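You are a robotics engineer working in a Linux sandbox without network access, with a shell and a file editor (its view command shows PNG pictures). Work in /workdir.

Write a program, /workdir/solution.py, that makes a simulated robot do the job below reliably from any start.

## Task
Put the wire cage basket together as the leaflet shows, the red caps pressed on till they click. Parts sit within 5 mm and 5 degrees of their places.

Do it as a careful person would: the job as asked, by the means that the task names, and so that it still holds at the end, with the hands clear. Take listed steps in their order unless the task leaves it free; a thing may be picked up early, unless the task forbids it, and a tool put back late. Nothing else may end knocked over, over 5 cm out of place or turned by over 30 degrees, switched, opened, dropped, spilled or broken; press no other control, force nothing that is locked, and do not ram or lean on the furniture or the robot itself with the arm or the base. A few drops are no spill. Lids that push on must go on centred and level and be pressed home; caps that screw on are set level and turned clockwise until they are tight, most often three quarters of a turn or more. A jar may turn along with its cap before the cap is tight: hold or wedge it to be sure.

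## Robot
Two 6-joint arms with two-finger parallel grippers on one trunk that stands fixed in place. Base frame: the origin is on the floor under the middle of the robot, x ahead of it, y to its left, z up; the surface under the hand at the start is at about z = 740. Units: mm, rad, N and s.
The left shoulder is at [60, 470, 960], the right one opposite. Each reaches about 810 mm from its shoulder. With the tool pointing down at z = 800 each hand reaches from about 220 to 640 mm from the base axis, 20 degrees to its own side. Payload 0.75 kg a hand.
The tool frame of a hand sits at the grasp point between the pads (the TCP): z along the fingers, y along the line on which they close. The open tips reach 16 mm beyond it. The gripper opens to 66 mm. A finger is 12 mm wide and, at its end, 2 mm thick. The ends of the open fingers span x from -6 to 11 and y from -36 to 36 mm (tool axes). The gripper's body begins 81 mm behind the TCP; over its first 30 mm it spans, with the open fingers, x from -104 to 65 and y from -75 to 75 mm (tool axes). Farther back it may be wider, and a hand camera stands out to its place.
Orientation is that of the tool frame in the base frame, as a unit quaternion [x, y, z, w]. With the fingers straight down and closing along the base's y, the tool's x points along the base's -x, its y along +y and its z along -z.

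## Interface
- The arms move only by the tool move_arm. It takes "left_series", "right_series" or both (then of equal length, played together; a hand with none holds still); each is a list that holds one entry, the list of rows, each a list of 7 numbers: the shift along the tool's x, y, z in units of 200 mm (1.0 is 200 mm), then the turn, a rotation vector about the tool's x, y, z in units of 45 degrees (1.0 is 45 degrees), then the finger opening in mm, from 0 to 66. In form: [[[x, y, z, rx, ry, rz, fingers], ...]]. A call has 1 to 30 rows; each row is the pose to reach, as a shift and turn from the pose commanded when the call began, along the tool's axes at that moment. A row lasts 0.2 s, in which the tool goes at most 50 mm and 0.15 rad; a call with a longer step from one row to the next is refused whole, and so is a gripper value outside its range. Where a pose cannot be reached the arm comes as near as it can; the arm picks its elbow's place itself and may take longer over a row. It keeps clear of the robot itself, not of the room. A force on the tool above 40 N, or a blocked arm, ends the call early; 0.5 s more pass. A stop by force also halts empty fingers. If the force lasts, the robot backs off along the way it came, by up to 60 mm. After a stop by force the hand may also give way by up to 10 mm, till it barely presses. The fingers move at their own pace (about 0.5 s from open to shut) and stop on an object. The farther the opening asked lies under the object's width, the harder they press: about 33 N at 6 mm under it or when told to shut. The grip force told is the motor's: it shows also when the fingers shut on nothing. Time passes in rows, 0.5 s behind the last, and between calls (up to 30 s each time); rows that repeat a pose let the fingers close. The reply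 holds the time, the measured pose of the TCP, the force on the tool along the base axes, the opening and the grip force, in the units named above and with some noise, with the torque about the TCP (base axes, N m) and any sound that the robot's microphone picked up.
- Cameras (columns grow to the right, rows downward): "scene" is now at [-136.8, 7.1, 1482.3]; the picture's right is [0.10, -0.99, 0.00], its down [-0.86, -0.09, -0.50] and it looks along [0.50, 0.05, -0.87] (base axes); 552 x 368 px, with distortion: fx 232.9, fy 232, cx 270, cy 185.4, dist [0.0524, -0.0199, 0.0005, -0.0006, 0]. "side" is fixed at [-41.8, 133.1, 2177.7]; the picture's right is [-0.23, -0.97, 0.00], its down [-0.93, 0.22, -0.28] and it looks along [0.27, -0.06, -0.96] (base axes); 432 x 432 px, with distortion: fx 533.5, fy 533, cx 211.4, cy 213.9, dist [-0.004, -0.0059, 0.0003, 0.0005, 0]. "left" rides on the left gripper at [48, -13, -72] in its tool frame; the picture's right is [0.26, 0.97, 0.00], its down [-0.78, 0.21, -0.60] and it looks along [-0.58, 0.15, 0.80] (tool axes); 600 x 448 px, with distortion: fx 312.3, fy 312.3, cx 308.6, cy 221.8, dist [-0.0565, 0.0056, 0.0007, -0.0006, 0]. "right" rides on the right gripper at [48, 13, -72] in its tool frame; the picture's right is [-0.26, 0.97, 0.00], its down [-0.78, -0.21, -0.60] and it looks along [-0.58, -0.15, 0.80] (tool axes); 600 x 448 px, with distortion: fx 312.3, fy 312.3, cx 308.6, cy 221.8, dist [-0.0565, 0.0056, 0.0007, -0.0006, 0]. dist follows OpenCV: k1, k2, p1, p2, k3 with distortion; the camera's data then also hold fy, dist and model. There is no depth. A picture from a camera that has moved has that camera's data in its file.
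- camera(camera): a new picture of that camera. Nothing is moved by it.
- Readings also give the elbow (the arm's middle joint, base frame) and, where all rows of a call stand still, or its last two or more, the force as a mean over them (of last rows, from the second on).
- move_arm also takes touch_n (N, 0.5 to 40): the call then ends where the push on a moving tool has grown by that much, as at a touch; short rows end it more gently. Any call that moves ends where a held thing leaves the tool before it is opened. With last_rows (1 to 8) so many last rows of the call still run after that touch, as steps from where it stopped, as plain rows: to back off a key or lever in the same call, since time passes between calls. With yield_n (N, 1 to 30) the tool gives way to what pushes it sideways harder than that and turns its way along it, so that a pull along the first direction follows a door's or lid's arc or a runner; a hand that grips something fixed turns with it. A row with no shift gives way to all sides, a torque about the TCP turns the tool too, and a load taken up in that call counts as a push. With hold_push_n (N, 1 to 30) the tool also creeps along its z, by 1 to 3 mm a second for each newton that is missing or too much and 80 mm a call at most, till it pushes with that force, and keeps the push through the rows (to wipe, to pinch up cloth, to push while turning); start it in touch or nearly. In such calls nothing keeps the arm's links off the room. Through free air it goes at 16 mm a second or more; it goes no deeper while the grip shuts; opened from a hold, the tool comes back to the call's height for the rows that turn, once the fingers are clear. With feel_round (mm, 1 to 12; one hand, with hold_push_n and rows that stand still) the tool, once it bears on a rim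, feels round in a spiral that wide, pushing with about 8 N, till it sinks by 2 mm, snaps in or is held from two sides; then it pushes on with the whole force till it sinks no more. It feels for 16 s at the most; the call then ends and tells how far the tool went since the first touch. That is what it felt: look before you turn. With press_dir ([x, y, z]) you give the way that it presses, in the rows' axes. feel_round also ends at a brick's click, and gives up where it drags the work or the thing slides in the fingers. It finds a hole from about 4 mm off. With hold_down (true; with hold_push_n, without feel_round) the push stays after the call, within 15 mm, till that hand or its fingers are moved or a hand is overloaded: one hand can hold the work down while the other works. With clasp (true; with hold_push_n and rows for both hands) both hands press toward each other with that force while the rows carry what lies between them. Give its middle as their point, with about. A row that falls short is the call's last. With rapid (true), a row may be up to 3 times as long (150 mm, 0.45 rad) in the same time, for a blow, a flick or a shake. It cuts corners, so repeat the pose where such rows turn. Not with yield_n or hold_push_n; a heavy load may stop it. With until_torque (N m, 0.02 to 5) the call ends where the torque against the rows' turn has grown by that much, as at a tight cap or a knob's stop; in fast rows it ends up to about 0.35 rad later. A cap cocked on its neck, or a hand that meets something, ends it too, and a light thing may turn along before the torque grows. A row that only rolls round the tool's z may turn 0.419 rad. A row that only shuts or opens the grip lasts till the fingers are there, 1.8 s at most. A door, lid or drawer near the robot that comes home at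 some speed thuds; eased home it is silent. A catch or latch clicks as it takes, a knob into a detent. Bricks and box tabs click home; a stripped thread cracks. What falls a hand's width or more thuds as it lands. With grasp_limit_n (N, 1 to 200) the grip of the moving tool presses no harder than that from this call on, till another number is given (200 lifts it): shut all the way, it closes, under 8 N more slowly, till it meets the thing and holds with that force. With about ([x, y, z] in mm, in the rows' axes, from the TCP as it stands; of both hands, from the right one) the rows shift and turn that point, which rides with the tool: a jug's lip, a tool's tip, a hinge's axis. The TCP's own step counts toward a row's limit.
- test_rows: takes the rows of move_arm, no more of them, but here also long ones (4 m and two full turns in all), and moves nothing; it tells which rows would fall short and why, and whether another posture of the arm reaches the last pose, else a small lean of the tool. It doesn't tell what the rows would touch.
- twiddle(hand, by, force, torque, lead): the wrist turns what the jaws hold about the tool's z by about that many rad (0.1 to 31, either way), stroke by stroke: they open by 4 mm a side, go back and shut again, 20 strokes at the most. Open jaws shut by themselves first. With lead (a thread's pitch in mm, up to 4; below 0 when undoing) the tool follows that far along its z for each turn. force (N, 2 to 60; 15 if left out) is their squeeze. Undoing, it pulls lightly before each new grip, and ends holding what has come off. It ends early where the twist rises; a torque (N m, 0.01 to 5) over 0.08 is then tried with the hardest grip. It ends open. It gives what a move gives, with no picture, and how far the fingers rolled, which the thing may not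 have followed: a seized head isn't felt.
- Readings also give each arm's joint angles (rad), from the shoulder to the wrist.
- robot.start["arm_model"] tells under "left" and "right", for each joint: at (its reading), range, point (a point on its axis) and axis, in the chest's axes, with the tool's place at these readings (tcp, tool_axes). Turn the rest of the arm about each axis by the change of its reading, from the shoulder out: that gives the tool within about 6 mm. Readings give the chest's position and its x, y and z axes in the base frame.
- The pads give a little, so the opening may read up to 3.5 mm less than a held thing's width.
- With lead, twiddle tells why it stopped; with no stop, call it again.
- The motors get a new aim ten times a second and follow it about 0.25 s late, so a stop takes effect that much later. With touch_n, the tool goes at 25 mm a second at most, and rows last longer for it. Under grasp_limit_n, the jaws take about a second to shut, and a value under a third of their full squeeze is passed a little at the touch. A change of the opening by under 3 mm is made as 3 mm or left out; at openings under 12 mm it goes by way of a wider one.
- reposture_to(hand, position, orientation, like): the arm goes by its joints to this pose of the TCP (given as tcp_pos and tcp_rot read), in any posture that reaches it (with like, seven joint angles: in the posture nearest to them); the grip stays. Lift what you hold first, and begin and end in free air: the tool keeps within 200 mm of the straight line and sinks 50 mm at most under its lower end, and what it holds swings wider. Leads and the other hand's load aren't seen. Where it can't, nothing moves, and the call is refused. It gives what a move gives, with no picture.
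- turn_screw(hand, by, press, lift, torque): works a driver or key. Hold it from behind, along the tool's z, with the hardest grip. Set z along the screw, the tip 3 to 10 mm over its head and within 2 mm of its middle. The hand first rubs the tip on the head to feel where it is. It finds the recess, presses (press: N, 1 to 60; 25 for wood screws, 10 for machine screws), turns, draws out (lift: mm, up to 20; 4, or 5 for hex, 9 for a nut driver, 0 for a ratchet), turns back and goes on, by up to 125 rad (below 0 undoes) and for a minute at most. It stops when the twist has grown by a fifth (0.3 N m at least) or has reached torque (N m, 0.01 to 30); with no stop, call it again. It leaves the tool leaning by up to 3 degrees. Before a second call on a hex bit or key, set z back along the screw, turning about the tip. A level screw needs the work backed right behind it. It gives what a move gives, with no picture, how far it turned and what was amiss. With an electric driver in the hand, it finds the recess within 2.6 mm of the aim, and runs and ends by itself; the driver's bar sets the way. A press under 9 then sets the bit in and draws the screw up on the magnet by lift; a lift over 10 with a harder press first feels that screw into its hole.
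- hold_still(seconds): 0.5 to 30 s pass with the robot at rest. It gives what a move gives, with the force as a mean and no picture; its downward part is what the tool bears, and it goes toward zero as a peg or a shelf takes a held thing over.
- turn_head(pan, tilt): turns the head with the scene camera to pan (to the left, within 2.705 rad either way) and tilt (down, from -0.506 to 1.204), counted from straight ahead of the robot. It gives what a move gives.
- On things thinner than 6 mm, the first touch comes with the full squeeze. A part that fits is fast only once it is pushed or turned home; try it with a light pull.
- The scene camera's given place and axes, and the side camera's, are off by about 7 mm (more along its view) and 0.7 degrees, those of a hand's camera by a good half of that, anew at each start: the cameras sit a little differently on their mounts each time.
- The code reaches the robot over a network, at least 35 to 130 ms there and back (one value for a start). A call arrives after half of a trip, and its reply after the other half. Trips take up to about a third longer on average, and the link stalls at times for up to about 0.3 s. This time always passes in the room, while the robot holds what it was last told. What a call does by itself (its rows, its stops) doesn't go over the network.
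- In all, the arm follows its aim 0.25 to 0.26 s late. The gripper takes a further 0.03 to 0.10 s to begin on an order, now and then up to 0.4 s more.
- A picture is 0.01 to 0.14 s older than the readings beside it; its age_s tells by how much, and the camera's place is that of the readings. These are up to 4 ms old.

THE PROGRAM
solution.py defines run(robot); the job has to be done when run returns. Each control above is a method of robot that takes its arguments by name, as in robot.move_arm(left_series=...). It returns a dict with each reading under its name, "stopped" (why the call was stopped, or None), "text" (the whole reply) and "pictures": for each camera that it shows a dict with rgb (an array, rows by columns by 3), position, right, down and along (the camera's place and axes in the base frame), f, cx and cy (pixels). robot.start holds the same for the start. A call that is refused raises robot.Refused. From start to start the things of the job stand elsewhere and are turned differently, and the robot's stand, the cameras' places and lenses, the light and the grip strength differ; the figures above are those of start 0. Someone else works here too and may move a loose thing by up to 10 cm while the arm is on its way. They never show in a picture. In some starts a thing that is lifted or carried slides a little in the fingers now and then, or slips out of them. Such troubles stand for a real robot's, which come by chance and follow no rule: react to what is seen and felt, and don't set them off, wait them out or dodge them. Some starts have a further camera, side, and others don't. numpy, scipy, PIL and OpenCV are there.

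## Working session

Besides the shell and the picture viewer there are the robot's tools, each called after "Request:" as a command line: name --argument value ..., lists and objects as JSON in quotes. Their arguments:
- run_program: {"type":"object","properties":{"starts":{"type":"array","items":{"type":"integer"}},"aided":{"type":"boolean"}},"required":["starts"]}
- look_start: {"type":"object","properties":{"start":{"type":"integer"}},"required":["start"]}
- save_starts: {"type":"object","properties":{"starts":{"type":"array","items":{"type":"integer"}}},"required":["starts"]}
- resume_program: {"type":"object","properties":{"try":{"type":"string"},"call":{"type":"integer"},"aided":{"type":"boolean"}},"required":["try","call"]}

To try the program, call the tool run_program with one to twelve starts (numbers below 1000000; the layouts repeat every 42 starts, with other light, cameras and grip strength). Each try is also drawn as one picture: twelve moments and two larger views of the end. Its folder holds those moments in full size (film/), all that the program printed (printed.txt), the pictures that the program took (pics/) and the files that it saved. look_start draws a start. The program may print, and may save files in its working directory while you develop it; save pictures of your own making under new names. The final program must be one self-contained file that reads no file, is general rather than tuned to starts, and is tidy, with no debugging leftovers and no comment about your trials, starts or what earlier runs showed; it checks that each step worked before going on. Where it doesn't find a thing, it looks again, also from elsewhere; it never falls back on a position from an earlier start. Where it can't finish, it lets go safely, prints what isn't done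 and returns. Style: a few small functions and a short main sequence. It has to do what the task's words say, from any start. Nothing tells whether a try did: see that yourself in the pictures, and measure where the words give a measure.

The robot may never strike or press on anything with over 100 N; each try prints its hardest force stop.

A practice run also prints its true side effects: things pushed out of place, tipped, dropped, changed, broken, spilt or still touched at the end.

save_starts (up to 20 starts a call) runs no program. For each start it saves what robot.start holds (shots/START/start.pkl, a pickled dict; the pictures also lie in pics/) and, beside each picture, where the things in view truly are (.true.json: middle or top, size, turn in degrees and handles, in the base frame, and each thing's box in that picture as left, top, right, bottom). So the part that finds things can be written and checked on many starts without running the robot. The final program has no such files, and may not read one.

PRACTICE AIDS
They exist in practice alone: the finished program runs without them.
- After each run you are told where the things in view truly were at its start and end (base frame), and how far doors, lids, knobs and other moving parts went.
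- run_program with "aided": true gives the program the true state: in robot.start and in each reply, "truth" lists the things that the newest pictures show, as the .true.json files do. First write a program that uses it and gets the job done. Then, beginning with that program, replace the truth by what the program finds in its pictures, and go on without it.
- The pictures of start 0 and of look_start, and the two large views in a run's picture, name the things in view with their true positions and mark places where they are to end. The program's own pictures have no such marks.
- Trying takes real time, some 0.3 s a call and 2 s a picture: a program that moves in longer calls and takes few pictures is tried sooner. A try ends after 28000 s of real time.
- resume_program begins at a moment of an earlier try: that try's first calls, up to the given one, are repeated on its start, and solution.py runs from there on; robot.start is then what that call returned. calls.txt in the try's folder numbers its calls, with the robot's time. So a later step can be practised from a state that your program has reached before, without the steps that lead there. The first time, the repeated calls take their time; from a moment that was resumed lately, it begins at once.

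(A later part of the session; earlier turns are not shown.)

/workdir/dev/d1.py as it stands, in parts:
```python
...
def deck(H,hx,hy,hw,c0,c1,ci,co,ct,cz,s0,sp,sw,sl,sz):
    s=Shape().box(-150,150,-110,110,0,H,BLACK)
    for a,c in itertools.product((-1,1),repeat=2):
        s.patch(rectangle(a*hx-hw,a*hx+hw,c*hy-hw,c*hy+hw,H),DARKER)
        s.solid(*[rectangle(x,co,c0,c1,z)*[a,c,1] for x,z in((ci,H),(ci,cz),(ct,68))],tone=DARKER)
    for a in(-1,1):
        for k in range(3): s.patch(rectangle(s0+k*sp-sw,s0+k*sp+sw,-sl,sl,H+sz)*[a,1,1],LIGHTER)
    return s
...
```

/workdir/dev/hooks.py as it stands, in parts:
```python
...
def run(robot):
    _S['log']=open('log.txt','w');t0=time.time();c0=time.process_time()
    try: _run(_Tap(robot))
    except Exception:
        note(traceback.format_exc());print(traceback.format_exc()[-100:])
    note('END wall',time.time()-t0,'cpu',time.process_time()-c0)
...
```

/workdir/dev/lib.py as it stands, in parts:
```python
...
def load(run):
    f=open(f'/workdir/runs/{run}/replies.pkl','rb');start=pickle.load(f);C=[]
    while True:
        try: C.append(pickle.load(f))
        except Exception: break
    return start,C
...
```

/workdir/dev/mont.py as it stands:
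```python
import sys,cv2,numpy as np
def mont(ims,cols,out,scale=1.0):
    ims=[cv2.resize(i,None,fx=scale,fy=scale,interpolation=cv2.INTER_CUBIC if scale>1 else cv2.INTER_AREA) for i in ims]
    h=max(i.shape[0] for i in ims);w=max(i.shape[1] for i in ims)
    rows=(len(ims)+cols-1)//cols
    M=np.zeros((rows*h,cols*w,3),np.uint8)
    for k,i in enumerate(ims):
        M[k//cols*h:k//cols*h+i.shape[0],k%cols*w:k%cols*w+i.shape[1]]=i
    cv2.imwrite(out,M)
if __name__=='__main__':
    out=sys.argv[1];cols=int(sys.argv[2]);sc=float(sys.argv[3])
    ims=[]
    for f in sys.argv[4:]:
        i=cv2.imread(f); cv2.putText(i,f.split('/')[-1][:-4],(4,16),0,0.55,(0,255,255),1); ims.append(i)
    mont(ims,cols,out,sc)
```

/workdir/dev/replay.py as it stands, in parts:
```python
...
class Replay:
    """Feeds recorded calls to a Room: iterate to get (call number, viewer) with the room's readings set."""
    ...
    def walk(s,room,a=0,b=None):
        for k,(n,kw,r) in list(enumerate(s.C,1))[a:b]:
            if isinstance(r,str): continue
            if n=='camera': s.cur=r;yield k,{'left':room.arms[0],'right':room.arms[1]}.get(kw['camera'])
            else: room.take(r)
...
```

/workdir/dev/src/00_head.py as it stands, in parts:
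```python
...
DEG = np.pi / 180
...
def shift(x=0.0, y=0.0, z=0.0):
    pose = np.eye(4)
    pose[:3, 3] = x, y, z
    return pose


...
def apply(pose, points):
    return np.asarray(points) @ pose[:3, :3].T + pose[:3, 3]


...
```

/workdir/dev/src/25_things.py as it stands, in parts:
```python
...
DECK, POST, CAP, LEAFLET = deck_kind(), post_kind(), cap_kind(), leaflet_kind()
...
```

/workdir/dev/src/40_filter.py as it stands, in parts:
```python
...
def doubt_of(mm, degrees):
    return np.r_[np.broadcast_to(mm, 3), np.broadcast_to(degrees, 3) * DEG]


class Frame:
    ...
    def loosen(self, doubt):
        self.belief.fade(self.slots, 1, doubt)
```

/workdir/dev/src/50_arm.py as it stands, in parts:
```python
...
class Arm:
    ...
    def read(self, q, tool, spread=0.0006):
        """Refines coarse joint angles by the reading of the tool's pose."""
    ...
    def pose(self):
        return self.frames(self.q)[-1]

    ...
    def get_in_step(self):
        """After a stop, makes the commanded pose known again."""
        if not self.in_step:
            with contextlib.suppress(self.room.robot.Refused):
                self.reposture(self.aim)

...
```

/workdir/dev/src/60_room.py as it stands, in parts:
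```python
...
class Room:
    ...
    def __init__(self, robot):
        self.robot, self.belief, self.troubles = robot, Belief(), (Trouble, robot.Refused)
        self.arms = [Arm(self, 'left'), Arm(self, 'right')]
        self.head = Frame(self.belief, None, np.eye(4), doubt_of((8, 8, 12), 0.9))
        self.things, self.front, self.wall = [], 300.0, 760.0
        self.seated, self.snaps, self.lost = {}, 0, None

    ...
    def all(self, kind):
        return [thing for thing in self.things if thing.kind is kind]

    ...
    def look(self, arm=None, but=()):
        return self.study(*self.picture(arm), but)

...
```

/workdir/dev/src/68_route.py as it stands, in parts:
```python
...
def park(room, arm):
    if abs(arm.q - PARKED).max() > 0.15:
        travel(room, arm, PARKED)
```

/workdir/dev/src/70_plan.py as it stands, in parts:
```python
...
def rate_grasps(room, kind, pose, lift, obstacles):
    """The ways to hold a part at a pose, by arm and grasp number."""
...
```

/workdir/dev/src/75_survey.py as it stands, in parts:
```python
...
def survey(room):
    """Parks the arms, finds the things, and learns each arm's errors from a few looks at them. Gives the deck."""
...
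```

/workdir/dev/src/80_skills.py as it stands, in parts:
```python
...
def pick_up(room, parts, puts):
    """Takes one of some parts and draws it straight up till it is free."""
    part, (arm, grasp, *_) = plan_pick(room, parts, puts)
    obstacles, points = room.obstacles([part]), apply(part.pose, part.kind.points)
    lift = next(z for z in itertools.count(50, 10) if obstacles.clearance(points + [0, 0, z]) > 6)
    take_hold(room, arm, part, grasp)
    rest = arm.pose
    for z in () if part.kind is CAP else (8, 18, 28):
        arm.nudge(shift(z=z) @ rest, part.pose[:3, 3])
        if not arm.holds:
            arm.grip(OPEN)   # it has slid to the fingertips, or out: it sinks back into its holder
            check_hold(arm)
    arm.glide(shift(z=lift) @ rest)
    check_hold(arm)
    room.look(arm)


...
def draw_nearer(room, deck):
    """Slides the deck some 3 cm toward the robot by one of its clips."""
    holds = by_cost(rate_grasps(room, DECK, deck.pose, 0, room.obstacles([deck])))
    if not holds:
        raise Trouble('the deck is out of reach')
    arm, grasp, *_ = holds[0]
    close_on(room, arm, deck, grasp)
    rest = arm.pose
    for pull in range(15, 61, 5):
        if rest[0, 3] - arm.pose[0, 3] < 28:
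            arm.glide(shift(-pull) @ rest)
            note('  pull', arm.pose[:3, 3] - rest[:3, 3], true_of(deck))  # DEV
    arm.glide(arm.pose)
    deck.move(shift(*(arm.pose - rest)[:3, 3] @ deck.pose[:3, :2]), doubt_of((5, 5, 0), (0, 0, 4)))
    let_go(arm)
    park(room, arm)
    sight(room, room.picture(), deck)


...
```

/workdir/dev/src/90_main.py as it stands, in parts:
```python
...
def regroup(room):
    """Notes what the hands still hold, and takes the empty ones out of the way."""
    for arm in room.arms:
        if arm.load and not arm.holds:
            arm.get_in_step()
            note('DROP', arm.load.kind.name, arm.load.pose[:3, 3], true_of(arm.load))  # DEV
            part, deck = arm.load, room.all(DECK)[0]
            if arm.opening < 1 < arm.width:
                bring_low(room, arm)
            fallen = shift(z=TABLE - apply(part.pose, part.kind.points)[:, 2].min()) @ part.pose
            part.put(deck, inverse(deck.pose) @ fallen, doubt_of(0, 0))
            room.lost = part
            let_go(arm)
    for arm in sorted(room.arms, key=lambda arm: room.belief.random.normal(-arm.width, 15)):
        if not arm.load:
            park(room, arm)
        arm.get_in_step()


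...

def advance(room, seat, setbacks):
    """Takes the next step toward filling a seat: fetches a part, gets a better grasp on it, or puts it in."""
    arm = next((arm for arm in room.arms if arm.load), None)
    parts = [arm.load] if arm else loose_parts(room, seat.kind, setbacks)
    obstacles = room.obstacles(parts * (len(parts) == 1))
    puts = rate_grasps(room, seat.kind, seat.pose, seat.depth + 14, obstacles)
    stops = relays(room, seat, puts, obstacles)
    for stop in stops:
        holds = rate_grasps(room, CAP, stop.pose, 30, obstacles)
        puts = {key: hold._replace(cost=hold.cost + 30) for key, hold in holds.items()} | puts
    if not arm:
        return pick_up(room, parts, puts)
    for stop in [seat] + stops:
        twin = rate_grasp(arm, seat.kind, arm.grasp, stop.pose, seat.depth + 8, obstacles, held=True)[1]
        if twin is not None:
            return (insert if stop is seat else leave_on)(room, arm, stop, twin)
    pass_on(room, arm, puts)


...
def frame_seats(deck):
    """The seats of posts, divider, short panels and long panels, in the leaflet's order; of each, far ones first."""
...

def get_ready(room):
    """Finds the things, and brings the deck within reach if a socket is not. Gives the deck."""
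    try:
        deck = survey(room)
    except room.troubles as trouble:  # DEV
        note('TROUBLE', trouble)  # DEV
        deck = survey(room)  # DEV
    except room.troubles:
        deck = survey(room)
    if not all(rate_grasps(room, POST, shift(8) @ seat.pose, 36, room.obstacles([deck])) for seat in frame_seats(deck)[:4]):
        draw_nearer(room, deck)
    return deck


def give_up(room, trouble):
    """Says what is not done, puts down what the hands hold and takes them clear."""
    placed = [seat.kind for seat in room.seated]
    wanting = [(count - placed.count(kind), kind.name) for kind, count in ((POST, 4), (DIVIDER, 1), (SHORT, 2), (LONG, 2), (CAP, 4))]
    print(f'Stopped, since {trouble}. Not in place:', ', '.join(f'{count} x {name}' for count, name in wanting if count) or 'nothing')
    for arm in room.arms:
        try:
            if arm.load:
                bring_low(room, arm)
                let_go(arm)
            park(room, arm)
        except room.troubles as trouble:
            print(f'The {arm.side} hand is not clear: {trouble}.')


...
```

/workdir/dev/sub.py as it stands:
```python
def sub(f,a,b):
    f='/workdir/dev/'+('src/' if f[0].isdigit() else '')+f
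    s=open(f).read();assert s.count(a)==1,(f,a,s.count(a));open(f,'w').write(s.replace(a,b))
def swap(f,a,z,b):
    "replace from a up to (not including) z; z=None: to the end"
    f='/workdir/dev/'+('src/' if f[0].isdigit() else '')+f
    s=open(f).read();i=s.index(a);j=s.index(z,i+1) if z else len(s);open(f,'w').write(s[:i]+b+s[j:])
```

```bash
cd /workdir/dev; python3 mont.py /tmp/m.png 2 1.3 ../runs/022_start11/o0165.jpg ../runs/022_start11/o0170.jpg ../runs/021_start38/o0165.jpg ../runs/021_start38/o0173.jpg; cat src/30_view.py src/40_filter.py
```

```text
# ---------------------------------------------------------------- pictures

class View:
    """One picture with its lens."""

    def __init__(self, picture):
        self.image = cv2.GaussianBlur(picture['rgb'].astype(np.float32), (0, 0), 0.7)
        self.size = np.array(self.image.shape[1::-1])
        self.focal = np.array([picture['f'], picture.get('fy', picture['f'])])
        self.centre = np.array([picture['cx'], picture['cy']])
        self.dist = picture.get('dist', np.zeros(5))
        axes = np.array([picture['right'], picture['down'], picture['along']]).T
        self.told = make_pose(Rotation.from_matrix(axes).as_matrix(), picture['position'])
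        self.dark = 0.38 * np.percentile(self.image[::4, ::4], 85)
        self.grain = max(0.4, np.median(np.abs(np.diff(self.image.mean(2), axis=1))))

    def project(self, points):
        """Pixels of points given in the camera's frame."""
        x, y = np.moveaxis(points[..., :2] / np.maximum(points[..., 2:], 1), -1, 0)
        k1, k2, p1, p2, k3 = self.dist
        r2 = np.minimum(x * x + y * y, 3)
        scale = 1 + r2 * (k1 + r2 * (k2 + r2 * k3)) + 2 * p1 * y + 2 * p2 * x
        return np.stack([x * scale + p2 * r2, y * scale + p1 * r2], -1) * self.focal + self.centre

    def shows(self, pixels, margin=4):
        return np.all((pixels > margin) & (pixels < self.size - 1 - margin), axis=-1)

    def colours(self, pixels):
        return cv2.remap(self.image, pixels.astype(np.float32), None, cv2.INTER_LINEAR, borderMode=cv2.BORDER_REPLICATE)


def edge_samples(view, shape, pose):
    """Points along the edges that a shape may show, given its pose in the camera's frame."""
    a, b = apply(pose, shape.edges[:, :3]), apply(pose, shape.edges[:, 3:6])
    for near, far in ((a, b), (b, a)):
        cut = (near[:, 2] < 15) & (far[:, 2] > 15)
        near[cut] += (far - near)[cut] * (15 - near[cut, 2:]) / (far - near)[cut, 2:]
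    length = np.linalg.norm(view.project(a) - view.project(b), axis=1) * (a[:, 2] > 14)
    count = np.ceil(np.minimum(length, 2000) / 7).astype(int)
    edge = np.repeat(np.arange(len(a)), count)
    share = (np.arange(len(edge)) - np.repeat(np.cumsum(count) - count, count) + 0.5) / count[edge]
    share = share * a[edge, 2] / (share * a[edge, 2] + (1 - share) * b[edge, 2])
    point = a[edge] + share[:, None] * (b - a)[edge]
    pixel = view.project(point)
    normal = unit(view.project(point + 0.1 * unit(b - a)[edge]) - pixel)[:, ::-1] * [-1, 1]
    first, second = (np.sum((view.project(point + shape.edges[edge, k:k + 3] @ pose[:3, :3].T / 100) - pixel)
                            * normal, axis=1) * 100 for k in (6, 9))
    normal *= np.where(first + second > 0, -1, 1)[:, None]
    tone, radius = shape.edges[edge, 12:].T
    outline = (first * second >= 0) | (np.minimum(abs(first), abs(second)) < 0.3)
    sharp, half_width = shape.sharp[edge], radius * view.focal[0] / point[:, 2]
    clear = np.where(outline, np.maximum(abs(first), abs(second)) > 2.5 * sharp,
                     sharp & (np.minimum(abs(first), abs(second)) > 3))
    keep = np.where(tone == WIRE, (half_width > 0.6) & (abs(first) > 2 * half_width + 5), clear) & view.shows(pixel)
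    return select(dict(edge=edge, share=share, point=point, pixel=pixel, normal=normal, half_width=half_width,
                       tone=np.where(outline, tone, ANY), red=tone == RED, weight=np.minimum(1, length[edge] / 7)), keep)


def contrast_due(view, samples):
    """Which samples should show: wires and dark things get lost against a dark background."""
    sides = samples['pixel'][:, None] + (samples['half_width'][:, None, None] + 3) * samples['normal'][:, None] * [[-1], [1]]
    light = np.sum(view.colours(sides).mean(2) > view.dark, axis=1)
    return np.isin(samples['tone'], (ANY, RED)) | (light > (samples['tone'] == WIRE))


def select(samples, keep):
    return {key: values[keep] for key, values in samples.items()}


def free_share(points, shape, pose, grow):
    """The share of the way from the camera to each point (camera frame) that is free of a shape's solids."""
    result = np.ones(len(points))
    eye, rays = inverse(pose)[:3, 3], points @ pose[:3, :3]
    directions = unit(rays)
    for planes, middle, radius in shape.solids:
        offset = middle - eye
        near = np.flatnonzero(offset @ offset - np.maximum(directions @ offset, 0) ** 2 < (radius + 2 * abs(grow)) ** 2)
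        if len(near):
            rate = rays[near] @ planes[:, :3].T + 1e-9
            meet = -(planes[:, :3] @ eye + planes[:, 3] - grow) / rate
            enter, leave = np.where(rate < 0, meet, 0).max(1), np.where(rate > 0, meet, 1).min(1)
            result[near] = np.minimum(result[near], np.where(enter < leave, enter, 1))
    return result


def hidden(points, shape, pose, grow=-0.15):
    return free_share(points, shape, pose, grow) < 1


def edge_response(view, samples, reach):
    """How much the picture looks like each sample's edge, pixel by pixel along the sample's normal."""
    half = np.clip(samples['half_width'], 1.2, 14)
    pad = int(half.max()) + 2
    steps = np.arange(-reach - pad, reach + pad + 1)
    line = samples['pixel'][:, None] + steps[:, None] * samples['normal'][:, None]
    along = samples['normal'][:, None, ::-1] * [-1, 1]
    colours = sum(view.colours(line + k * along) for k in (-2.4, -0.8, 0.8, 2.4)) / 4
    slope, red_inside = np.gradient(colours, axis=1), np.roll(7 - 10 * colours[..., 1] / (colours[..., 0] + 1), 3, axis=1)
    grey, tone = slope.mean(2), samples['tone'][:, None]
    columns = np.arange(len(steps), dtype=np.float32)
    rows = np.repeat(np.arange(len(grey), dtype=np.float32)[:, None], len(steps), 1)
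    rise, fall = (cv2.remap(np.maximum(side * grey, 0), (columns + side * half[:, None]).astype(np.float32), rows,
                            cv2.INTER_CUBIC).clip(0) for side in (1, -1))
    response = np.select([tone == BLACK, tone == DARKER, tone == LIGHTER, tone == RED, tone == WIRE],
                         [grey / 2, grey * 1.5, -grey * 1.5, slope @ np.float32([-0.6, 0.3, 0.3]), np.sqrt(rise * fall) / 1.5],
                         np.hypot(grey, 0.3 * (slope[..., 0] - slope[..., 2])))
    response[samples['red']] *= red_inside[samples['red']].clip(0, 1)
    return response[:, pad:-pad] / view.grain


def nearest_edges(response):
    """For each pixel along each normal: the offset of the nearest clear edge, and how sure that edge is."""
    left, right = np.roll(response, 1, 1), np.roll(response, -1, 1)
    peak = (response > left) & (response >= right) & (response > np.maximum(2, 0.35 * maximum_filter1d(response, 9)))
    peak[:, [0, -1]] = False
    columns, last = np.arange(response.shape[1]), response.shape[1] - 1
    before = np.maximum.accumulate(np.where(peak, columns, -999), axis=1)
    after = np.minimum.accumulate(np.where(peak, columns, 999)[:, ::-1], axis=1)[:, ::-1]
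    nearest = np.where(columns - before <= after - columns, before, after).clip(0, last)
    offset = columns - last / 2 + 0.5 * (right - left) / np.where(peak, 2 * response - left - right, 1e9)
    sure = peak * response ** 2 / (response ** 2 + 12)
    return np.take_along_axis(offset, nearest, 1), np.take_along_axis(sure, nearest, 1)


# ---------------------------------------------------------------- what is known, and how well

class Belief:
    """A Kalman filter over small corrections to every pose in the room, the arms' and cameras' included."""

    def __init__(self):
        self.mean, self.cov, self.surprise = np.zeros(0), np.zeros((0, 0)), 0.0
        self.random = np.random.default_rng(0)

    def add(self, spread):
        slots = np.arange(len(spread)) + len(self.mean)
        self.mean, self.cov = np.pad(self.mean, (0, len(spread))), np.pad(self.cov, (0, len(spread)))
        self.fade(slots, 0, spread)
        return slots

    def fade(self, slots, keep, spread):
        """Keeps only a share of what is known about some corrections, and adds new doubt."""
        self.mean[slots] *= keep
        self.cov[:, slots] *= keep
        self.cov[slots] *= np.reshape(keep, (-1, 1))
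        self.cov[slots, slots] += np.square(spread)

    def tie(self, slots, rate):
        """Starts some corrections anew from nought, as following the others at a rate."""
        self.mean[slots] = 0
        self.cov[slots] = rate @ self.cov
        self.cov[:, slots] = self.cov @ rate.T

    def root(self):
        values, vectors = np.linalg.eigh(self.cov)
        return vectors * np.sqrt(values.clip(0))

    def visible(self, view, camera, things, screens):
        """The edge samples that a camera should see, with the pixels that each moves per unit of each correction."""
        eye, eye_motion = camera.locate()
        batches, placed = [], []
        for number, thing in enumerate(things):
            pose, motion = thing.locate()
            pose = inverse(eye) @ pose
            shape = thing.kind.shape_from(np.linalg.norm(pose[:3, 3]) / view.focal[0])
            batch = edge_samples(view, shape, pose)
            point, normal = batch['point'], batch['normal']
            pull = np.c_[normal, -np.sum(normal * point[:, :2], 1) / point[:, 2]] * view.focal[0] / point[:, 2:]
            batch['rate'] = np.c_[pull, np.cross(point, pull)] @ (twists(inverse(eye)) @ (motion - eye_motion))
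            batch['thing'] = np.full(len(point), number)
            batches.append(batch)
            placed.append((shape, pose, -0.15))
        samples = {key: np.concatenate([batch[key] for batch in batches]) for key in batches[0]}
        placed += [(shape, inverse(eye) @ pose, grow) for shape, pose, grow in screens]
        samples = select(samples, ~np.any([hidden(samples['point'], *entry) for entry in placed], axis=0))
        group = samples['thing'] * 1000 + samples['edge']
        crowd, noise2 = np.bincount(group)[group], 0.4 ** 2 + (70 / samples['point'][:, 2]) ** 2
        return dict(samples, noise2=noise2, trust=samples['weight'] / noise2 / (1 + crowd / 3),
                    vote=samples['weight'] / np.sqrt(1 + crowd / 8))

    def observe(self, view, camera, things, screens):
        """Fits the things' edges to a picture. Gives, for each thing, its samples in view and the share that fit."""
        root, prior = self.root(), self.mean.copy()
        place = np.zeros(len(prior))
        for scatter in (1.3, 0.25, 0):
            samples = self.visible(view, camera, things, screens)
            if len(samples['edge']) < 8:
                self.mean = prior
                return {thing: (0, 0.0) for thing in things}
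            rate = samples['rate'] @ root
            doubt = np.linalg.norm(rate, axis=1).max() * scatter
            edges = nearest_edges(edge_response(view, samples, int(min(5 + 2.5 * doubt, 90))))
            place, fit = self._match(samples, rate, edges, place, scatter, int(np.clip(50 * (doubt - 1), 1, 1500)))
            self.mean = prior + root @ place
        self.cov, self.surprise = narrowed(root, rate, fit * samples['trust']), place @ place
        self.last = samples, edges, fit, place @ place  # DEV
        seen = np.bincount(samples['thing'], samples['weight'] * np.maximum(fit, contrast_due(view, samples)), len(things))
        found = np.bincount(samples['thing'], samples['weight'] * fit, len(things))
        return {thing: (seen[k], found[k] / max(seen[k], 1)) for k, thing in enumerate(things)}

    def _match(self, samples, rate, edges, start, scatter, count):
        """Draws many guesses to the picture's nearest edges and keeps the one that fits best."""
        values, basis = np.linalg.eigh(rate.T @ (rate * samples['trust'][:, None]))
        basis = basis[:, values >= min(0.02, values[-1])][:, -20 * (count > 1):]
        gain, origin, size = rate @ basis, start @ basis, basis.shape[1]
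        products = (gain[:, None] * gain[:, :, None]).reshape(len(gain), -1)
        guesses = origin + scatter * self.random.normal(size=(count, size))
        guesses[0] = origin
        offset, sure = edges
        reach = offset.shape[1] // 2
        for width in (6, 5, 4, 3, 2, 1.5, 1, 0.8, 0.8)[0 if count > 1 else 5:]:
            moved = (guesses - origin) @ gain.T
            at = np.arange(len(gain)), np.rint(moved + reach).astype(int).clip(0, 2 * reach)
            fit = sure[at] * np.exp(-0.5 * (offset[at] - moved) ** 2 / (width ** 2 + samples['noise2']))
            best = np.argsort(0.5 * np.sum(guesses ** 2, 1) - fit @ samples['vote'])[:count if width > 4 else len(fit) // 3 + 2]
            fit, aims, weight = fit[best], offset[at][best] + gain @ origin, fit[best] * samples['trust']
            guesses = np.linalg.solve(np.eye(size) + (weight @ products).reshape(-1, size, size),
                                      (weight * aims @ gain)[..., None])[..., 0]
        return start + basis @ (guesses[0] - origin), fit[0]


def narrowed(root, rate, weight):
    """The covariance that is left after some measurements."""
    return root @ np.linalg.solve(np.eye(len(root)) + rate.T @ (rate * weight[:, None]), root.T)


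def doubt_of(mm, degrees):
    return np.r_[np.broadcast_to(mm, 3), np.broadcast_to(degrees, 3) * DEG]


class Frame:
    """A pose on a parent frame (or in the room), with a correction that the belief keeps."""

    def __init__(self, belief, parent, local, doubt, kind=None):
        self.belief, self.parent, self.local, self.kind = belief, parent, local, kind
        self.slots = belief.add(doubt)

    @property
    def pose(self):
        return (self.parent.pose if self.parent else np.eye(4)) @ self.on_parent

    @property
    def on_parent(self):
        return self.local @ from_step(self.belief.mean[self.slots])

    def locate(self):
        """The pose, and its motion per unit of each of the belief's corrections."""
        pose, motion = self.parent.locate() if self.parent else (np.eye(4), np.zeros((6, len(self.belief.mean))))
        pose = pose @ self.on_parent
        motion[:, self.slots] += twists(pose)
        return pose, motion

    def put(self, parent, local, doubt, motion=None):
        """Sets the pose anew. Besides its own doubt it may have that of a motion."""
        self.parent, self.local = parent, local
        self.belief.mean[self.slots] = 0
        self.belief.tie(self.slots, twists(inverse(self.pose)) @ (0 * self.belief.cov[:6] if motion is None else motion))
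        self.loosen(doubt)

    def move(self, motion, doubt):
        """Moves on from the present pose, which stays as doubtful as it was."""
        own = self.locate()[1] - (self.parent.locate()[1] if self.parent else 0)
        self.put(self.parent, self.on_parent @ motion, doubt, own)

    def rides_on(self, frame):
        return self is frame or isinstance(self.parent, Frame) and self.parent.rides_on(frame)

    def loosen(self, doubt):
        self.belief.fade(self.slots, 1, doubt)
```

View /tmp/m.png

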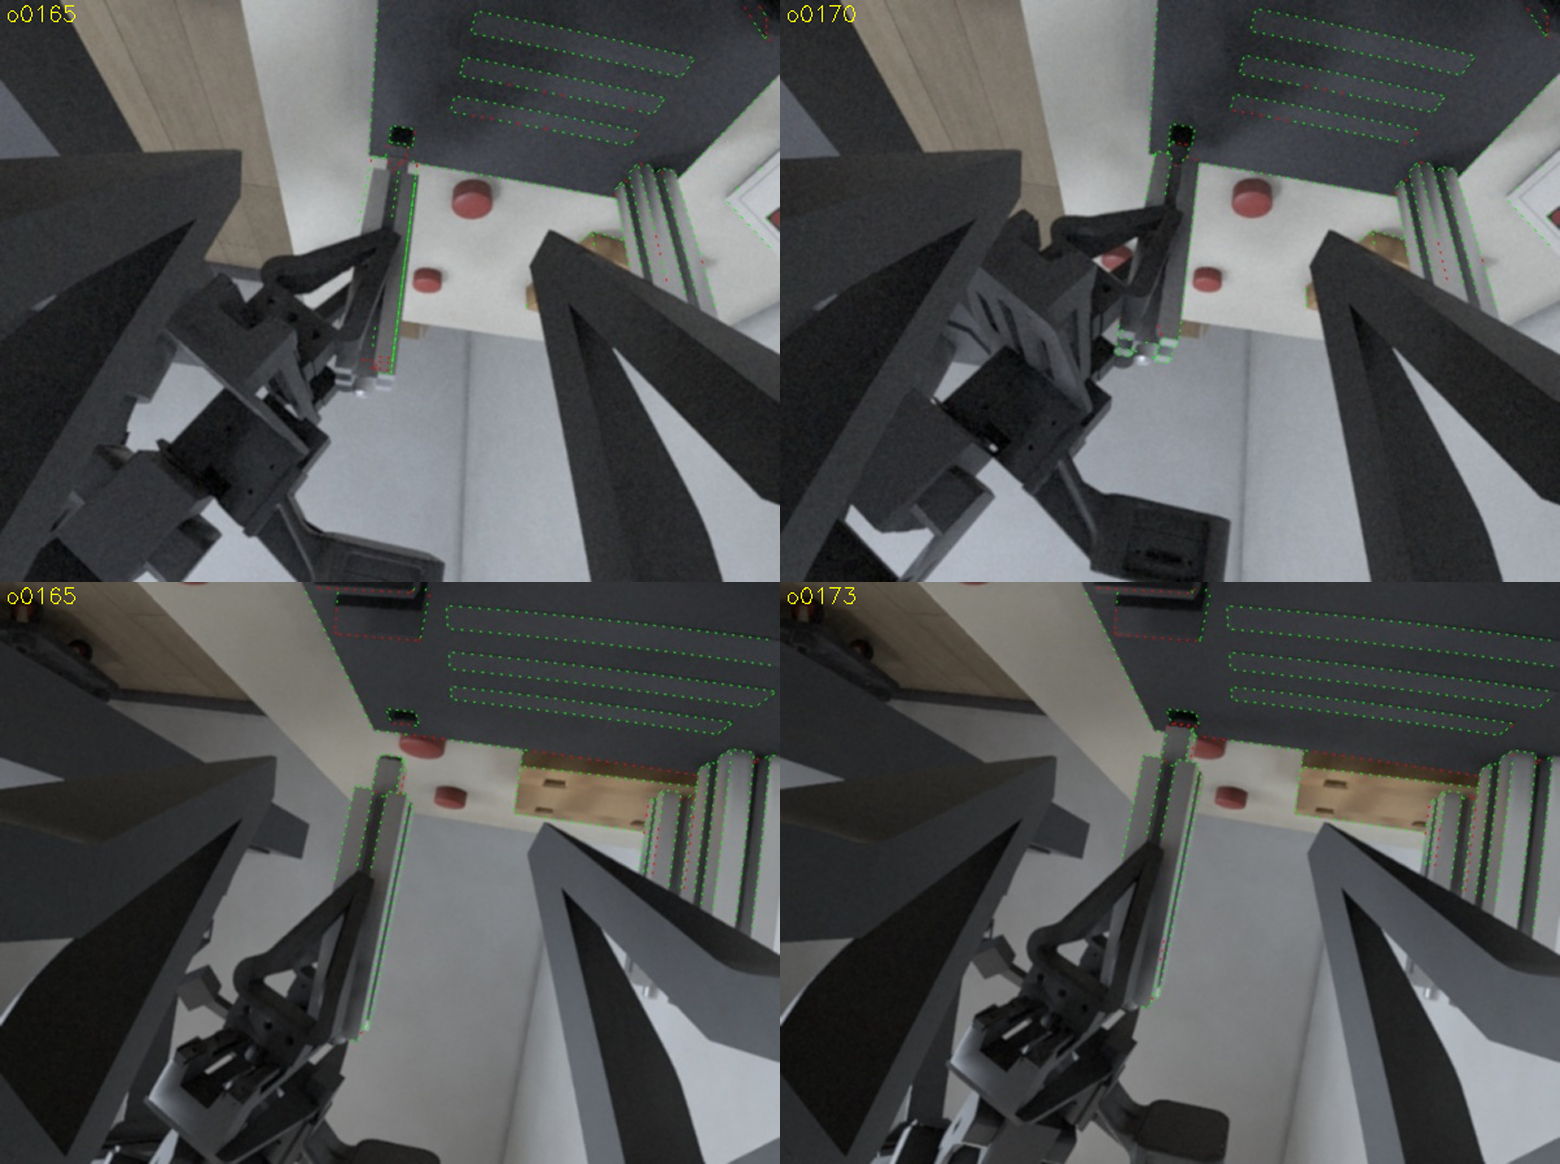

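```bash
cd /workdir/dev; cat replay.py; cat src/20_shape.py; ls ../runs | tr '\n' ' '; df -h /workdir | tail -1
```

```text
exec(open('/workdir/dev/lib.py').read())
class Replay:
    """Feeds recorded calls to a Room: iterate to get (call number, viewer) with the room's readings set."""
    def __init__(s,run): s.start,s.C=load(run)
    def camera(s,camera): return {'pictures':{camera:pic(s.cur['pictures'][camera])}}
    def walk(s,room,a=0,b=None):
        for k,(n,kw,r) in list(enumerate(s.C,1))[a:b]:
            if isinstance(r,str): continue
            if n=='camera': s.cur=r;yield k,{'left':room.arms[0],'right':room.arms[1]}.get(kw['camera'])
            else: room.take(r)
    def truths(s,b):
        o={}
        for r in [s.start]+[c[2] for c in s.C[:b]]:
            t=r.get('truth',[]);t=t['things'] if isinstance(t,dict) else t
            for x in t:
                if 'centre' in x: o[x['name'],tuple(x['centre'])]=x
        return list(o.values())
def fingers(room,arm):
    arm.pads.put(arm, np.eye(4), doubt_of(0.15, 0.05));arm.pads.kind = Kind('fingers', finger_shape(arm.width, True), HAND_BULK)
    room.belief.observe(*room.picture(arm), [arm.pads], [])
def fmt(r): return ' '.join(f"{t.kind.name[:2]}:{n:.0f}/{f*100:.0f}" for t,(n,f) in r.items() if n>8)

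# ---------------------------------------------------------------- shapes

ANY, BLACK, DARKER, LIGHTER, RED, WIRE = range(6)   # how the inside of an outline differs from its background


def rectangle(x0, x1, y0, y1, z):
    return np.array([[x0, y0, z], [x1, y0, z], [x1, y1, z], [x0, y1, z]], float)


def circle(radius, z, corners=24):
    angles = np.arange(corners) * 2 * np.pi / corners
    return np.c_[radius * np.cos(angles), radius * np.sin(angles), np.full(corners, z)]


class Shape:
    """Edges to look for and convex solids that hide what lies behind them, in a thing's own frame.

    An edge is a row: its two ends, a vector across each face that meets there, its tone and its radius.
    """

    def __init__(self):
        self.edges, self.solids = np.zeros((0, 14)), []

    def _add(self, a, b, across, other_across, tone, radius=0.0):
        self.edges = np.r_[self.edges, np.c_[a, b, across, other_across, np.tile([tone, radius], (len(a), 1))]]

    def solid(self, *rings, tone=ANY):
        corners = np.concatenate(rings)
        middle = corners.mean(0)
        planes = np.unique(ConvexHull(corners).equations.round(5), axis=0)
        self.solids.append((planes, middle, np.linalg.norm(corners - middle, axis=1).max()))
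        if tone is None:
            return self
        mids = [(ring + np.roll(ring, -1, 0)) / 2 for ring in rings]
        mids = [2 * mids[0].mean(0) - mids[0], *mids, 2 * mids[-1].mean(0) - mids[-1]]
        for k, ring in enumerate(rings):
            self._add(ring, np.roll(ring, -1, 0), mids[k] - mids[k + 1], mids[k + 2] - mids[k + 1], tone)
        for low, high in zip(rings, rings[1:]):
            mid = (low + high) / 2
            self._add(low, high, np.roll(mid, 1, 0) - mid, np.roll(mid, -1, 0) - mid, tone)
        return self

    def box(self, x0, x1, y0, y1, z0, z1, tone=ANY):
        return self.solid(rectangle(x0, x1, y0, y1, z0), rectangle(x0, x1, y0, y1, z1), tone=tone)

    def patch(self, ring, tone):
        across = 2 * ring.mean(0) - ring - np.roll(ring, -1, 0)
        self._add(ring, np.roll(ring, -1, 0), across, across, tone)

    @property
    def sharp(self):
        return np.sum(unit(self.edges[:, 6:9]) * unit(self.edges[:, 9:12]), axis=1) > -0.9

    def marks(self, spacing=28):
        """Points along the sharp edges, and the edges' directions there, as columns of four numbers."""
        pairs = [(np.r_[point, 1], np.r_[unit(b - a), 0]) for a, b in self.edges[self.sharp, :6].reshape(-1, 2, 3)
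                 for point in np.linspace(a, b, 2 * int(np.ceil(np.linalg.norm(b - a) / spacing)) + 1)[1::2]]
        return np.float32(pairs).transpose(1, 2, 0)

    def wire(self, a, b, radius, to_next):
        self._add([a], [b], [to_next], [to_next], WIRE, radius)
002_start1 004_start0 005_start0 006_start0 007_start0 007_start10 007_start6 008_start17 008_start2 009_start11 009_start20 009_start3 010_start1 010_start25 011_start1 012_start1 012_start10 012_start15 012_start2 012_start22 012_start6 013_start1 013_start20 014_start0 014_start1 014_start20 014_start3 015_start0 015_start11 015_start3 015_start5 015_start7 015_start9 016_start0 016_start10 016_start14 016_start21 016_start3 016_start30 016_start36 016_start9 017_start0 017_start14 017_start17 017_start2 017_start22 017_start26 017_start33 017_start38 017_start39 017_start7 018_start1 018_start15 018_start24 018_start29 018_start5 018_start6 019_start12 019_start13 019_start16 019_start18 019_start19 019_start23 019_start27 019_start28 019_start33 019_start38 019_start4 019_start8 020_start10 020_start11 020_start13 020_start19 020_start24 020_start25 020_start30 020_start33 020_start35 020_start36 021_start101 021_start102 021_start105 021_start107 021_start11 021_start110 021_start112 021_start115 021_start118 021_start38 022_start101 022_start11 022_start126 022_start127 022_start128 022_start129 022_start130 022_start131 022_start132 022_start133 022_start134 022_start135 /dev/vda        252G   15G   67G  19% /
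```

```bash
cd /workdir/dev; export OMP_NUM_THREADS=1 OPENBLAS_NUM_THREADS=1; cp -r src old/src022; mkdir -p eps; cat > rp.py <<'E'
"""exact replay of a run with the code in a folder; dumps the room at each watch: python3 rp.py srcdir run"""
import glob,pickle,sys,time,os
for f in sorted(glob.glob(sys.argv[1]+'/*.py')): exec(compile(open(f).read(),f,'exec'))
run_=sys.argv[2]
f=open(f'/workdir/runs/{run_}/replies.pkl','rb')
def note(*a): pass
def true_of(t): return ''
def describe(g): return ''
def dump(*a): pass
class Fake:
    Refused=OSError
    def __init__(s): s.start=pickle.load(f);s.n=0
    def __getattr__(s,name):
        def call(**kw):
            n,k,r=pickle.load(f)
            assert n==name and k.keys()==kw.keys() and k.get('camera')==kw.get('camera'),(s.n,n,name)
            if isinstance(r,str): raise OSError(r)
            s.n+=1
            return {**r,'pictures':{c:{**p,'rgb':cv2.imdecode(p['rgb'],1)} for c,p in r['pictures'].items()}}
        return call
import io
W=[];_watch=watch
def watch(room,arm,*others):
    names={id(v):k for k,v in globals().items() if isinstance(v,Kind) or isinstance(v,type) and k[0]!='_' and k not in('Rotation','ConvexHull','Fake')}
    class P(pickle.Pickler):
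        def persistent_id(s,o):
            if isinstance(o,Fake) or o is OSError or isinstance(o,np.ndarray) and o.ndim==3 and o.size>1e5: return 'TABLE'
            return names.get(id(o))
    who=sys._getframe(1).f_code.co_name;b=io.BytesIO()
    if who=='inspect': P(b).dump((room,arm,others))
    W.append((room.robot.n+1,who,b.getvalue()))
    _watch(room,arm,*others)
r=Fake()
try: run(r);print(run_,'whole',r.n)
except (AssertionError,EOFError) as e: print(run_,'diverged',e)
pickle.dump(W,open(f'/workdir/dev/eps/{run_}.pkl','wb'))
E
(for r in 022_start11 022_start126 022_start129 022_start131 022_start133 022_start135 021_start105 021_start110; do python3 rp.py old/src022 $r; done > /tmp/rp1.txt 2>&1 &)
(for r in 021_start38 022_start127 022_start130 022_start132 022_start134 022_start101 021_start115 021_start102; do python3 rp.py old/src022 $r; done > /tmp/rp2.txt 2>&1 &)
python3 - <<'E'
from lib import *
s,C=load('022_start11')
t=C[180][2]['truth'];t=t['things'] if isinstance(t,dict) else t
for x in t: print(x)
E
sleep 280; cat /tmp/rp?.txt
```

```text
{'name': 'basket deck', 'centre': [468.0, -23.0, 774.0], 'size': [300.0, 220.0, 68.0], 'yaw': -90.0, 'tilt': 0, 'foot_top_z': [740.0, 808.0]}
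{'name': 'corner post', 'centre': [380.0, -148.0, 850.0], 'size': [28.0, 28.0, 155.0], 'yaw': -97.0, 'tilt': 11, 'foot_top_z': [771.0, 929.0]}
{'name': 'corner post', 'centre': [380.0, 105.0, 827.0], 'size': [28.0, 28.0, 155.0], 'yaw': -90.0, 'tilt': 0, 'foot_top_z': [750.0, 905.0]}
{'name': 'corner post', 'centre': [556.0, -151.0, 827.0], 'size': [28.0, 28.0, 155.0], 'yaw': -91.0, 'tilt': 0, 'foot_top_z': [750.0, 905.0]}
{'name': 'corner post', 'centre': [556.0, 105.0, 827.0], 'size': [28.0, 28.0, 155.0], 'yaw': 1.0, 'tilt': 0, 'foot_top_z': [750.0, 905.0]}
{'name': 'long wire panel', 'centre': [590.0, 289.0, 813.0], 'size': [242.0, 6.0, 123.0], 'yaw': -87.0, 'tilt': 1, 'foot_top_z': [752.0, 875.0]}
{'name': 'long wire panel', 'centre': [525.0, 285.0, 813.0], 'size': [242.0, 6.0, 123.0], 'yaw': -87.0, 'tilt': 1, 'foot_top_z': [752.0, 875.0]}
{'name': 'short wire panel', 'centre': [460.0, 281.0, 813.0], 'size': [162.0, 6.0, 123.0], 'yaw': -87.0, 'tilt': 1, 'foot_top_z': [752.0, 875.0]}
{'name': 'short wire panel', 'centre': [395.0, 277.0, 813.0], 'size': [162.0, 6.0, 123.0], 'yaw': -87.0, 'tilt': 1, 'foot_top_z': [752.0, 875.0]}
{'name': 'low wire divider', 'centre': [330.0, 273.0, 800.0], 'size': [156.0, 6.0, 96.0], 'yaw': -87.0, 'tilt': 1, 'foot_top_z': [752.0, 848.0]}
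{'name': 'post cap', 'centre': [326.0, -362.0, 749.0], 'size': [36.0, 36.0, 18.0], 'yaw': -7.0, 'tilt': 0, 'foot_top_z': [740.0, 758.0]}
{'name': 'post cap', 'centre': [449.0, -228.0, 749.0], 'size': [36.0, 36.0, 18.0], 'yaw': -161.0, 'tilt': 0, 'foot_top_z': [740.0, 758.0]}
{'name': 'post cap', 'centre': [315.0, -10.0, 749.0], 'size': [36.0, 36.0, 18.0], 'yaw': 122.0, 'tilt': 0, 'foot_top_z': [740.0, 758.0]}
{'name': 'post cap', 'centre': [434.0, -380.0, 749.0], 'size': [36.0, 36.0, 18.0], 'yaw': 18.0, 'tilt': 0, 'foot_top_z': [740.0, 758.0]}
{'name': 'post stand', 'centre': [630.0, -322.0, 755.0], 'size': [124.0, 132.0, 30.0], 'yaw': -99.0, 'tilt': 0, 'foot_top_z': [740.0, 770.0]}
{'name': 'panel rack', 'centre': [459.0, 281.0, 765.0], 'size': [254.0, 290.0, 50.0], 'yaw': -87.0, 'tilt': 0, 'foot_top_z': [740.0, 790.0]}
022_start11 whole 595
021_start38 whole 650
```

```bash
cd /workdir/dev; export OMP_NUM_THREADS=1 OPENBLAS_NUM_THREADS=1; PYTHONPATH=. python3 - <<'E'
from sub import *
swap('90_main.py',"def get_ready(room):","def give_up",'''def get_ready(room):
    """Gets to know the room, starting afresh after any trouble. Gives the deck."""
    for _ in range(2):
        with contextlib.suppress(*room.troubles):
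            return survey(room)
        note('TROUBLE', 'in survey')  # DEV
    return survey(room)


''')
sub('90_main.py',"def advance(room, seat, setbacks):",'''def too_far(room, deck):
    """Whether the deck has to come nearer for the hands to reach all its sockets."""
    spare, obstacles = shift(0 if room.pulls else 8), room.obstacles([deck])
    sockets = frame_seats(deck)[:4]
    return room.pulls < 4 and not all(rate_grasps(room, POST, spare @ seat.pose, 36, obstacles) for seat in sockets)


def advance(room, seat, setbacks):''')
sub('90_main.py',"""    parts = [arm.load] if arm else loose_parts""","""    if not (arm or room.seated) and too_far(room, seat.base):
        return draw_nearer(room, seat.base)
    parts = [arm.load] if arm else loose_parts""")
sub('80_skills.py',"""    rest = arm.pose
    for pull in range""","""    rest = arm.pose
    room.pulls += 1
    for pull in range""")
sub('60_room.py',"self.seated, self.snaps, self.lost = {}, 0, None","self.seated, self.snaps, self.pulls, self.lost = {}, 0, 0, None")
sub('90_main.py',"""    for arm in room.arms:
        if arm.load and not arm.holds:
            arm.get_in_step()
""","""    for arm in room.arms:
        arm.get_in_step()
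        if arm.load and not arm.holds:
""")
sub('90_main.py',"""            park(room, arm)
        arm.get_in_step()
""","""            park(room, arm)
""")
E
cat src/65_find.py
```

```text
# ---------------------------------------------------------------- finding things by their colours

CELL = 5.0
FLOOR_PLAN = np.stack(np.meshgrid(np.arange(160, 1000, CELL), np.arange(-700, 700, CELL), [TABLE]), -1)[:, :, 0]
# For each kind, patches that stand out from what is round them: colour, middle, length, width and rim.
PATCHES = {DECK: [('black', (0, 0, 22), 300, 225, 24)],
           STAND: [('wood', (0, 0, 14), 130, 130, 20)],
           RACK: [('wood', (0, 0, 10), 254, 290, 20), ('yellow', (0, -130, 93), 52, 22, 16)],
           LEAFLET: [('black', (151, 32, 61), 88, 90, 16), ('black', (-151, 95, 169), 66, 56, 20)],
           CAP: [('red', (0, 0, 11), 33, 33, 12)]}


def colour_maps(view, eye):
    """For each colour, how much each pixel has it. The table counts as white."""
    pixels = view.project(apply(inverse(eye), FLOOR_PLAN[70:-70, 44:108]))
    table = view.colours(pixels)[view.shows(pixels)]
    bright = table[np.argsort(table.sum(1))[len(table) // 2:]]
    red, green, blue = np.moveaxis(view.image / np.median(bright, axis=0) + 0.02, -1, 0)
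    warm, reddish = np.log(green / blue), np.log(red / green)
    maps = dict(black=(0.5 - red) / 0.12, wood=np.minimum(warm - 0.1, reddish - 0.08) / 0.1,
                yellow=np.minimum(warm - 0.6, green - 0.4) / 0.15, red=(reddish - 1.5 * warm.clip(0) - 0.25) / 0.2)
    return {name: np.float32(values.clip(0, 1)) for name, values in maps.items()}


def front_edge(view, eye):
    """How far ahead the table begins."""
    strip = FLOOR_PLAN[70:-70, :62]
    grey = view.colours(view.project(apply(inverse(eye), strip))).mean(2)
    return strip[0, np.median(np.gradient(grey, axis=1), axis=0).argmax(), 0]


def search(view, eye, kind, screens=()):
    """The pose on the table at which a picture looks most like a kind of thing, and how much, up to 1."""
    maps, layers = colour_maps(view, eye), []
    for colour, middle, *_ in PATCHES[kind]:
        points = apply(inverse(eye), FLOOR_PLAN + [0, 0, middle[2]])
        layer = cv2.remap(maps[colour], np.float32(view.project(points)), None, cv2.INTER_LINEAR)
        for shape, pose, grow in screens:
            layer[layer > 0] *= ~hidden(points[layer > 0], shape, inverse(eye) @ pose, grow)
        layers.append(layer)
    reach = int(max(np.hypot(*np.abs(middle[:2]) + np.array(size) / 2 + rim) for _, middle, *size, rim in PATCHES[kind]) / CELL)
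    around = np.moveaxis(np.mgrid[-reach:reach + 1, -reach:reach + 1][::-1], 0, -1) * CELL
    best = 0, None
    for yaw in np.arange(0, 360 / len(kind.twins), 3) * DEG:
        score = 1
        for layer, (_, middle, *size, rim) in zip(layers, PATCHES[kind]):
            outside = np.max(abs(around @ turn('z', yaw)[:2, :2] - middle[:2]) - np.array(size) / 2, axis=-1)
            core, whole = (np.clip((edge - outside) / CELL + 0.5, 0, 1) for edge in (0, rim))
            kernel = core / core.sum() - 2 * (whole - core) / np.sum(whole - core)
            score *= cv2.filter2D(layer, -1, kernel, borderType=cv2.BORDER_REPLICATE).clip(0) ** (1 / len(layers))
        if score.max() > best[0]:
            best = score.max(), shift(*FLOOR_PLAN.reshape(-1, 3)[score.argmax()]) @ turn('z', yaw)
    return best
```

```bash
cd /workdir/dev; export OMP_NUM_THREADS=1 OPENBLAS_NUM_THREADS=1; PYTHONPATH=. python3 - <<'E'
from sub import *
sub('90_main.py',"room.obstacles([deck])\n    sockets","room.obstacles([deck, *room.all(POST)])\n    sockets")
E
cat > ev.py <<'E'
"""evaluates watch() over recorded episodes: python3 ev.py out.pkl 'patch code or file' kinds runs..."""
exec(open('/workdir/dev/replay.py').read())
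import io
out,patch,kinds=sys.argv[1:4]
if patch: exec(open(patch).read() if os.path.exists(patch) else patch)
chosen=[]
def note(*a):
    if a[0]=='chose': chosen.append(a[1])
class U(pickle.Unpickler):
    def persistent_load(s,k): return globals()[k]
def err(thing,T):
    c=apply(thing.pose,thing.kind.middle);key={'post':'corner post'}.get(thing.kind.name,thing.kind.name.split()[0])
    T=[t for t in T if key in t['name']]
    if not T: return None,None
    t=min(T,key=lambda t:np.linalg.norm(t['centre']-c));e=c-t['centre']+[0,0,18*(thing.kind is DECK)]
    return (e,t) if np.linalg.norm(e)<45 else (None,None)
rows=[]
for run_ in sys.argv[4:]:
    R=Replay(run_);W=pickle.load(open(f'/workdir/dev/eps/{run_}.pkl','rb'));starts=[i for i,w in enumerate(W) if w[1]=='inspect']+[len(W)]
    for i,j in zip(starts,starts[1:]):
        room,arm,others=U(io.BytesIO(W[i][2])).load();room.robot=R;who={w[0]:w[1] for w in W[i:j]};part=arm.load
        if part.kind.name[0] not in kinds or not others: continue
        for k,viewer in R.walk(room,W[i][0]-1,W[j-1][0]):
            if k not in who:
                if 'look' in globals(): look(room,arm,viewer)
                else: room.look(viewer)
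                continue
            if who[k]=='lead_in': arm.pads.loosen(doubt_of((0.6, 0.1, 0.6), (0.5, 0.7, 0.3)))
            chosen.clear();bad=''
            try: watch(room,arm,*others*(who[k]=='inspect'))
            except Trouble as t: bad=str(t)
            T=R.cur['truth'];T=T['things'] if isinstance(T,dict) else T
            e,t=err(part,T);d,_=err(others[0],T)
            if e is None or d is None: continue
            yaw=np.arctan2(part.pose[1,0],part.pose[0,0])/DEG
            rows.append((run_,k,part.kind.name[0],who[k],*(e-d),np.arccos(part.pose[2,2].clip(-1,1))/DEG-t['tilt'],((yaw-t['yaw']+45)%90-45)*(part.kind is not CAP),list(chosen),bad))
pickle.dump(rows,open(out,'wb'))
E
cat > evs.py <<'E'
import pickle,sys,numpy as np
np.set_printoptions(precision=2,suppress=True,linewidth=200)
for name in sys.argv[1:]:
    if name=='-v': continue
    rows=[r for f in name.split('+') for r in pickle.load(open(f'/tmp/{f}.pkl','rb'))];print(name)
    for k in 'pdslc':
        R=[r for r in rows if r[2]==k]
        if not R: continue
        E=np.array([r[4:9] for r in R]);bad=(np.hypot(E[:,0],E[:,1])>2.5)|(abs(E[:,2])>3.5)|(abs(E[:,3])>(5 if k=='c' else 2.5))
        print(' ',k,len(R),'rms',np.sqrt(np.mean(E**2,0)),'mean|.|',abs(E).mean(0),'bad',bad.sum(),'chosen',sum(bool(r[9]) for r in R),'trouble',sum(bool(r[10]) for r in R))
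        if '-v' in sys.argv:
            for r,b in zip(R,bad):
                if b or r[10]: print('     ',r[0],r[1],r[3],np.array(r[4:9]).round(1),r[9],r[10])
E
sleep 540; cat /tmp/rp?.txt
```

```text
022_start11 whole 595
022_start126 whole 571
022_start129 whole 550
021_start38 whole 650
022_start127 whole 556
022_start130 whole 550
```

```bash
sleep 570; cat /tmp/rp?.txt | wc -l
```

```text
12
```

```bash
sleep 500; cat /tmp/rp?.txt
```

```text
022_start11 whole 595
022_start126 whole 571
022_start129 whole 550
022_start131 whole 535
022_start133 whole 562
022_start135 whole 543
021_start105 whole 582
021_start110 whole 555
021_start38 whole 650
022_start127 whole 556
022_start130 whole 550
022_start132 whole 576
022_start134 whole 573
022_start101 whole 634
021_start115 whole 587
021_start102 whole 594
```

```bash
cd /workdir/dev; export OMP_NUM_THREADS=1 OPENBLAS_NUM_THREADS=1; cat > evrun.sh <<'E'
#!/bin/bash
# evrun.sh name patch kinds
export OMP_NUM_THREADS=1 OPENBLAS_NUM_THREADS=1; cd /workdir/dev
R=($(ls eps | sed 's/.pkl//')); n=$((${#R[@]}/2))
python3 ev.py /tmp/$1_a.pkl "$2" ${3:-pdslc} ${R[@]:0:$n} & python3 ev.py /tmp/$1_b.pkl "$2" ${3:-pdslc} ${R[@]:$n}; wait
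python3 -c "
import pickle;pickle.dump(pickle.load(open('/tmp/$1_a.pkl','rb'))+pickle.load(open('/tmp/$1_b.pkl','rb')),open('/tmp/$1.pkl','wb'))"
E
time bash evrun.sh base ''; python3 evs.py -v base
```

```text
Still running in the background as job /tmp/bash_jobs.1000/2025a9772112 (pid 8489).
```

```bash
ps aux | grep ev.py | head -3; sleep 120; cat /tmp/bash_jobs.1000/2025a9772112/std*; nproc; uptime
```

```text
agent     8655  0.0  0.0   4320  2684 ?        S    18:31   0:00 grep ev.py

real	16m34.697s
user	31m34.150s
sys	0m28.765s
base
  p 331 rms [0.84 0.71 1.16 0.66 0.88] mean|.| [0.65 0.56 0.63 0.43 0.53] bad 7 chosen 9 trouble 0
      021_start38 173 line_up [-2.3 -0.3 -0.7 -4.8 -2.1] [] 
      022_start101 51 inspect [ 2.1 -1.7  0.4 -0.2 -0.8] [] 
      022_start101 54 line_up [ 1.9 -1.6  0.2  0.1 -1.3] [] 
      022_start11 165 inspect [ 0.2  1.7 -7.4  0.3  2.6] [9] 
      022_start11 168 line_up [ 0.9  0.1 -4.5  4.9  3.5] [4] 
      022_start11 174 line_up [  0.3   1.3 -11.3   5.    3. ] [9] 
      022_start11 176 line_up [ 0.8 -0.  -8.8  1.3  7. ] [4] 
  d 97 rms [0.47 0.67 0.64 0.54 0.45] mean|.| [0.37 0.54 0.49 0.45 0.35] bad 0 chosen 1 trouble 1
      021_start102 208 inspect [-0.5 -0.3 -0.1 -1.7 -0.2] [10] the divider has slid in the fingers
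  s 193 rms [0.81 0.65 0.5  0.37 0.45] mean|.| [0.68 0.52 0.4  0.31 0.38] bad 0 chosen 0 trouble 0
  l 194 rms [0.67 0.78 0.53 0.42 0.45] mean|.| [0.56 0.62 0.45 0.35 0.36] bad 1 chosen 1 trouble 2
      022_start101 356 inspect [ 1.6  1.5 -0.1  0.3  0.4] [7] the long panel has slid in the fingers
      022_start101 372 inspect [ 0.5  0.4  0.  -0.   0.3] [] the long panel has slid in the fingers
      022_start129 359 lead_in [ 0.4  2.8 -1.1  0.7  0.1] [] 
  c 277 rms [0.6  0.74 0.81 1.26 0.  ] mean|.| [0.47 0.59 0.66 1.02 0.  ] bad 1 chosen 7 trouble 0
      021_start105 495 inspect [ 1.3  2.9 -0.1 -0.2 -0. ] [] 
2
 18:33:49 up 10:12,  0 users,  load average: 0.09, 1.34, 2.02
```

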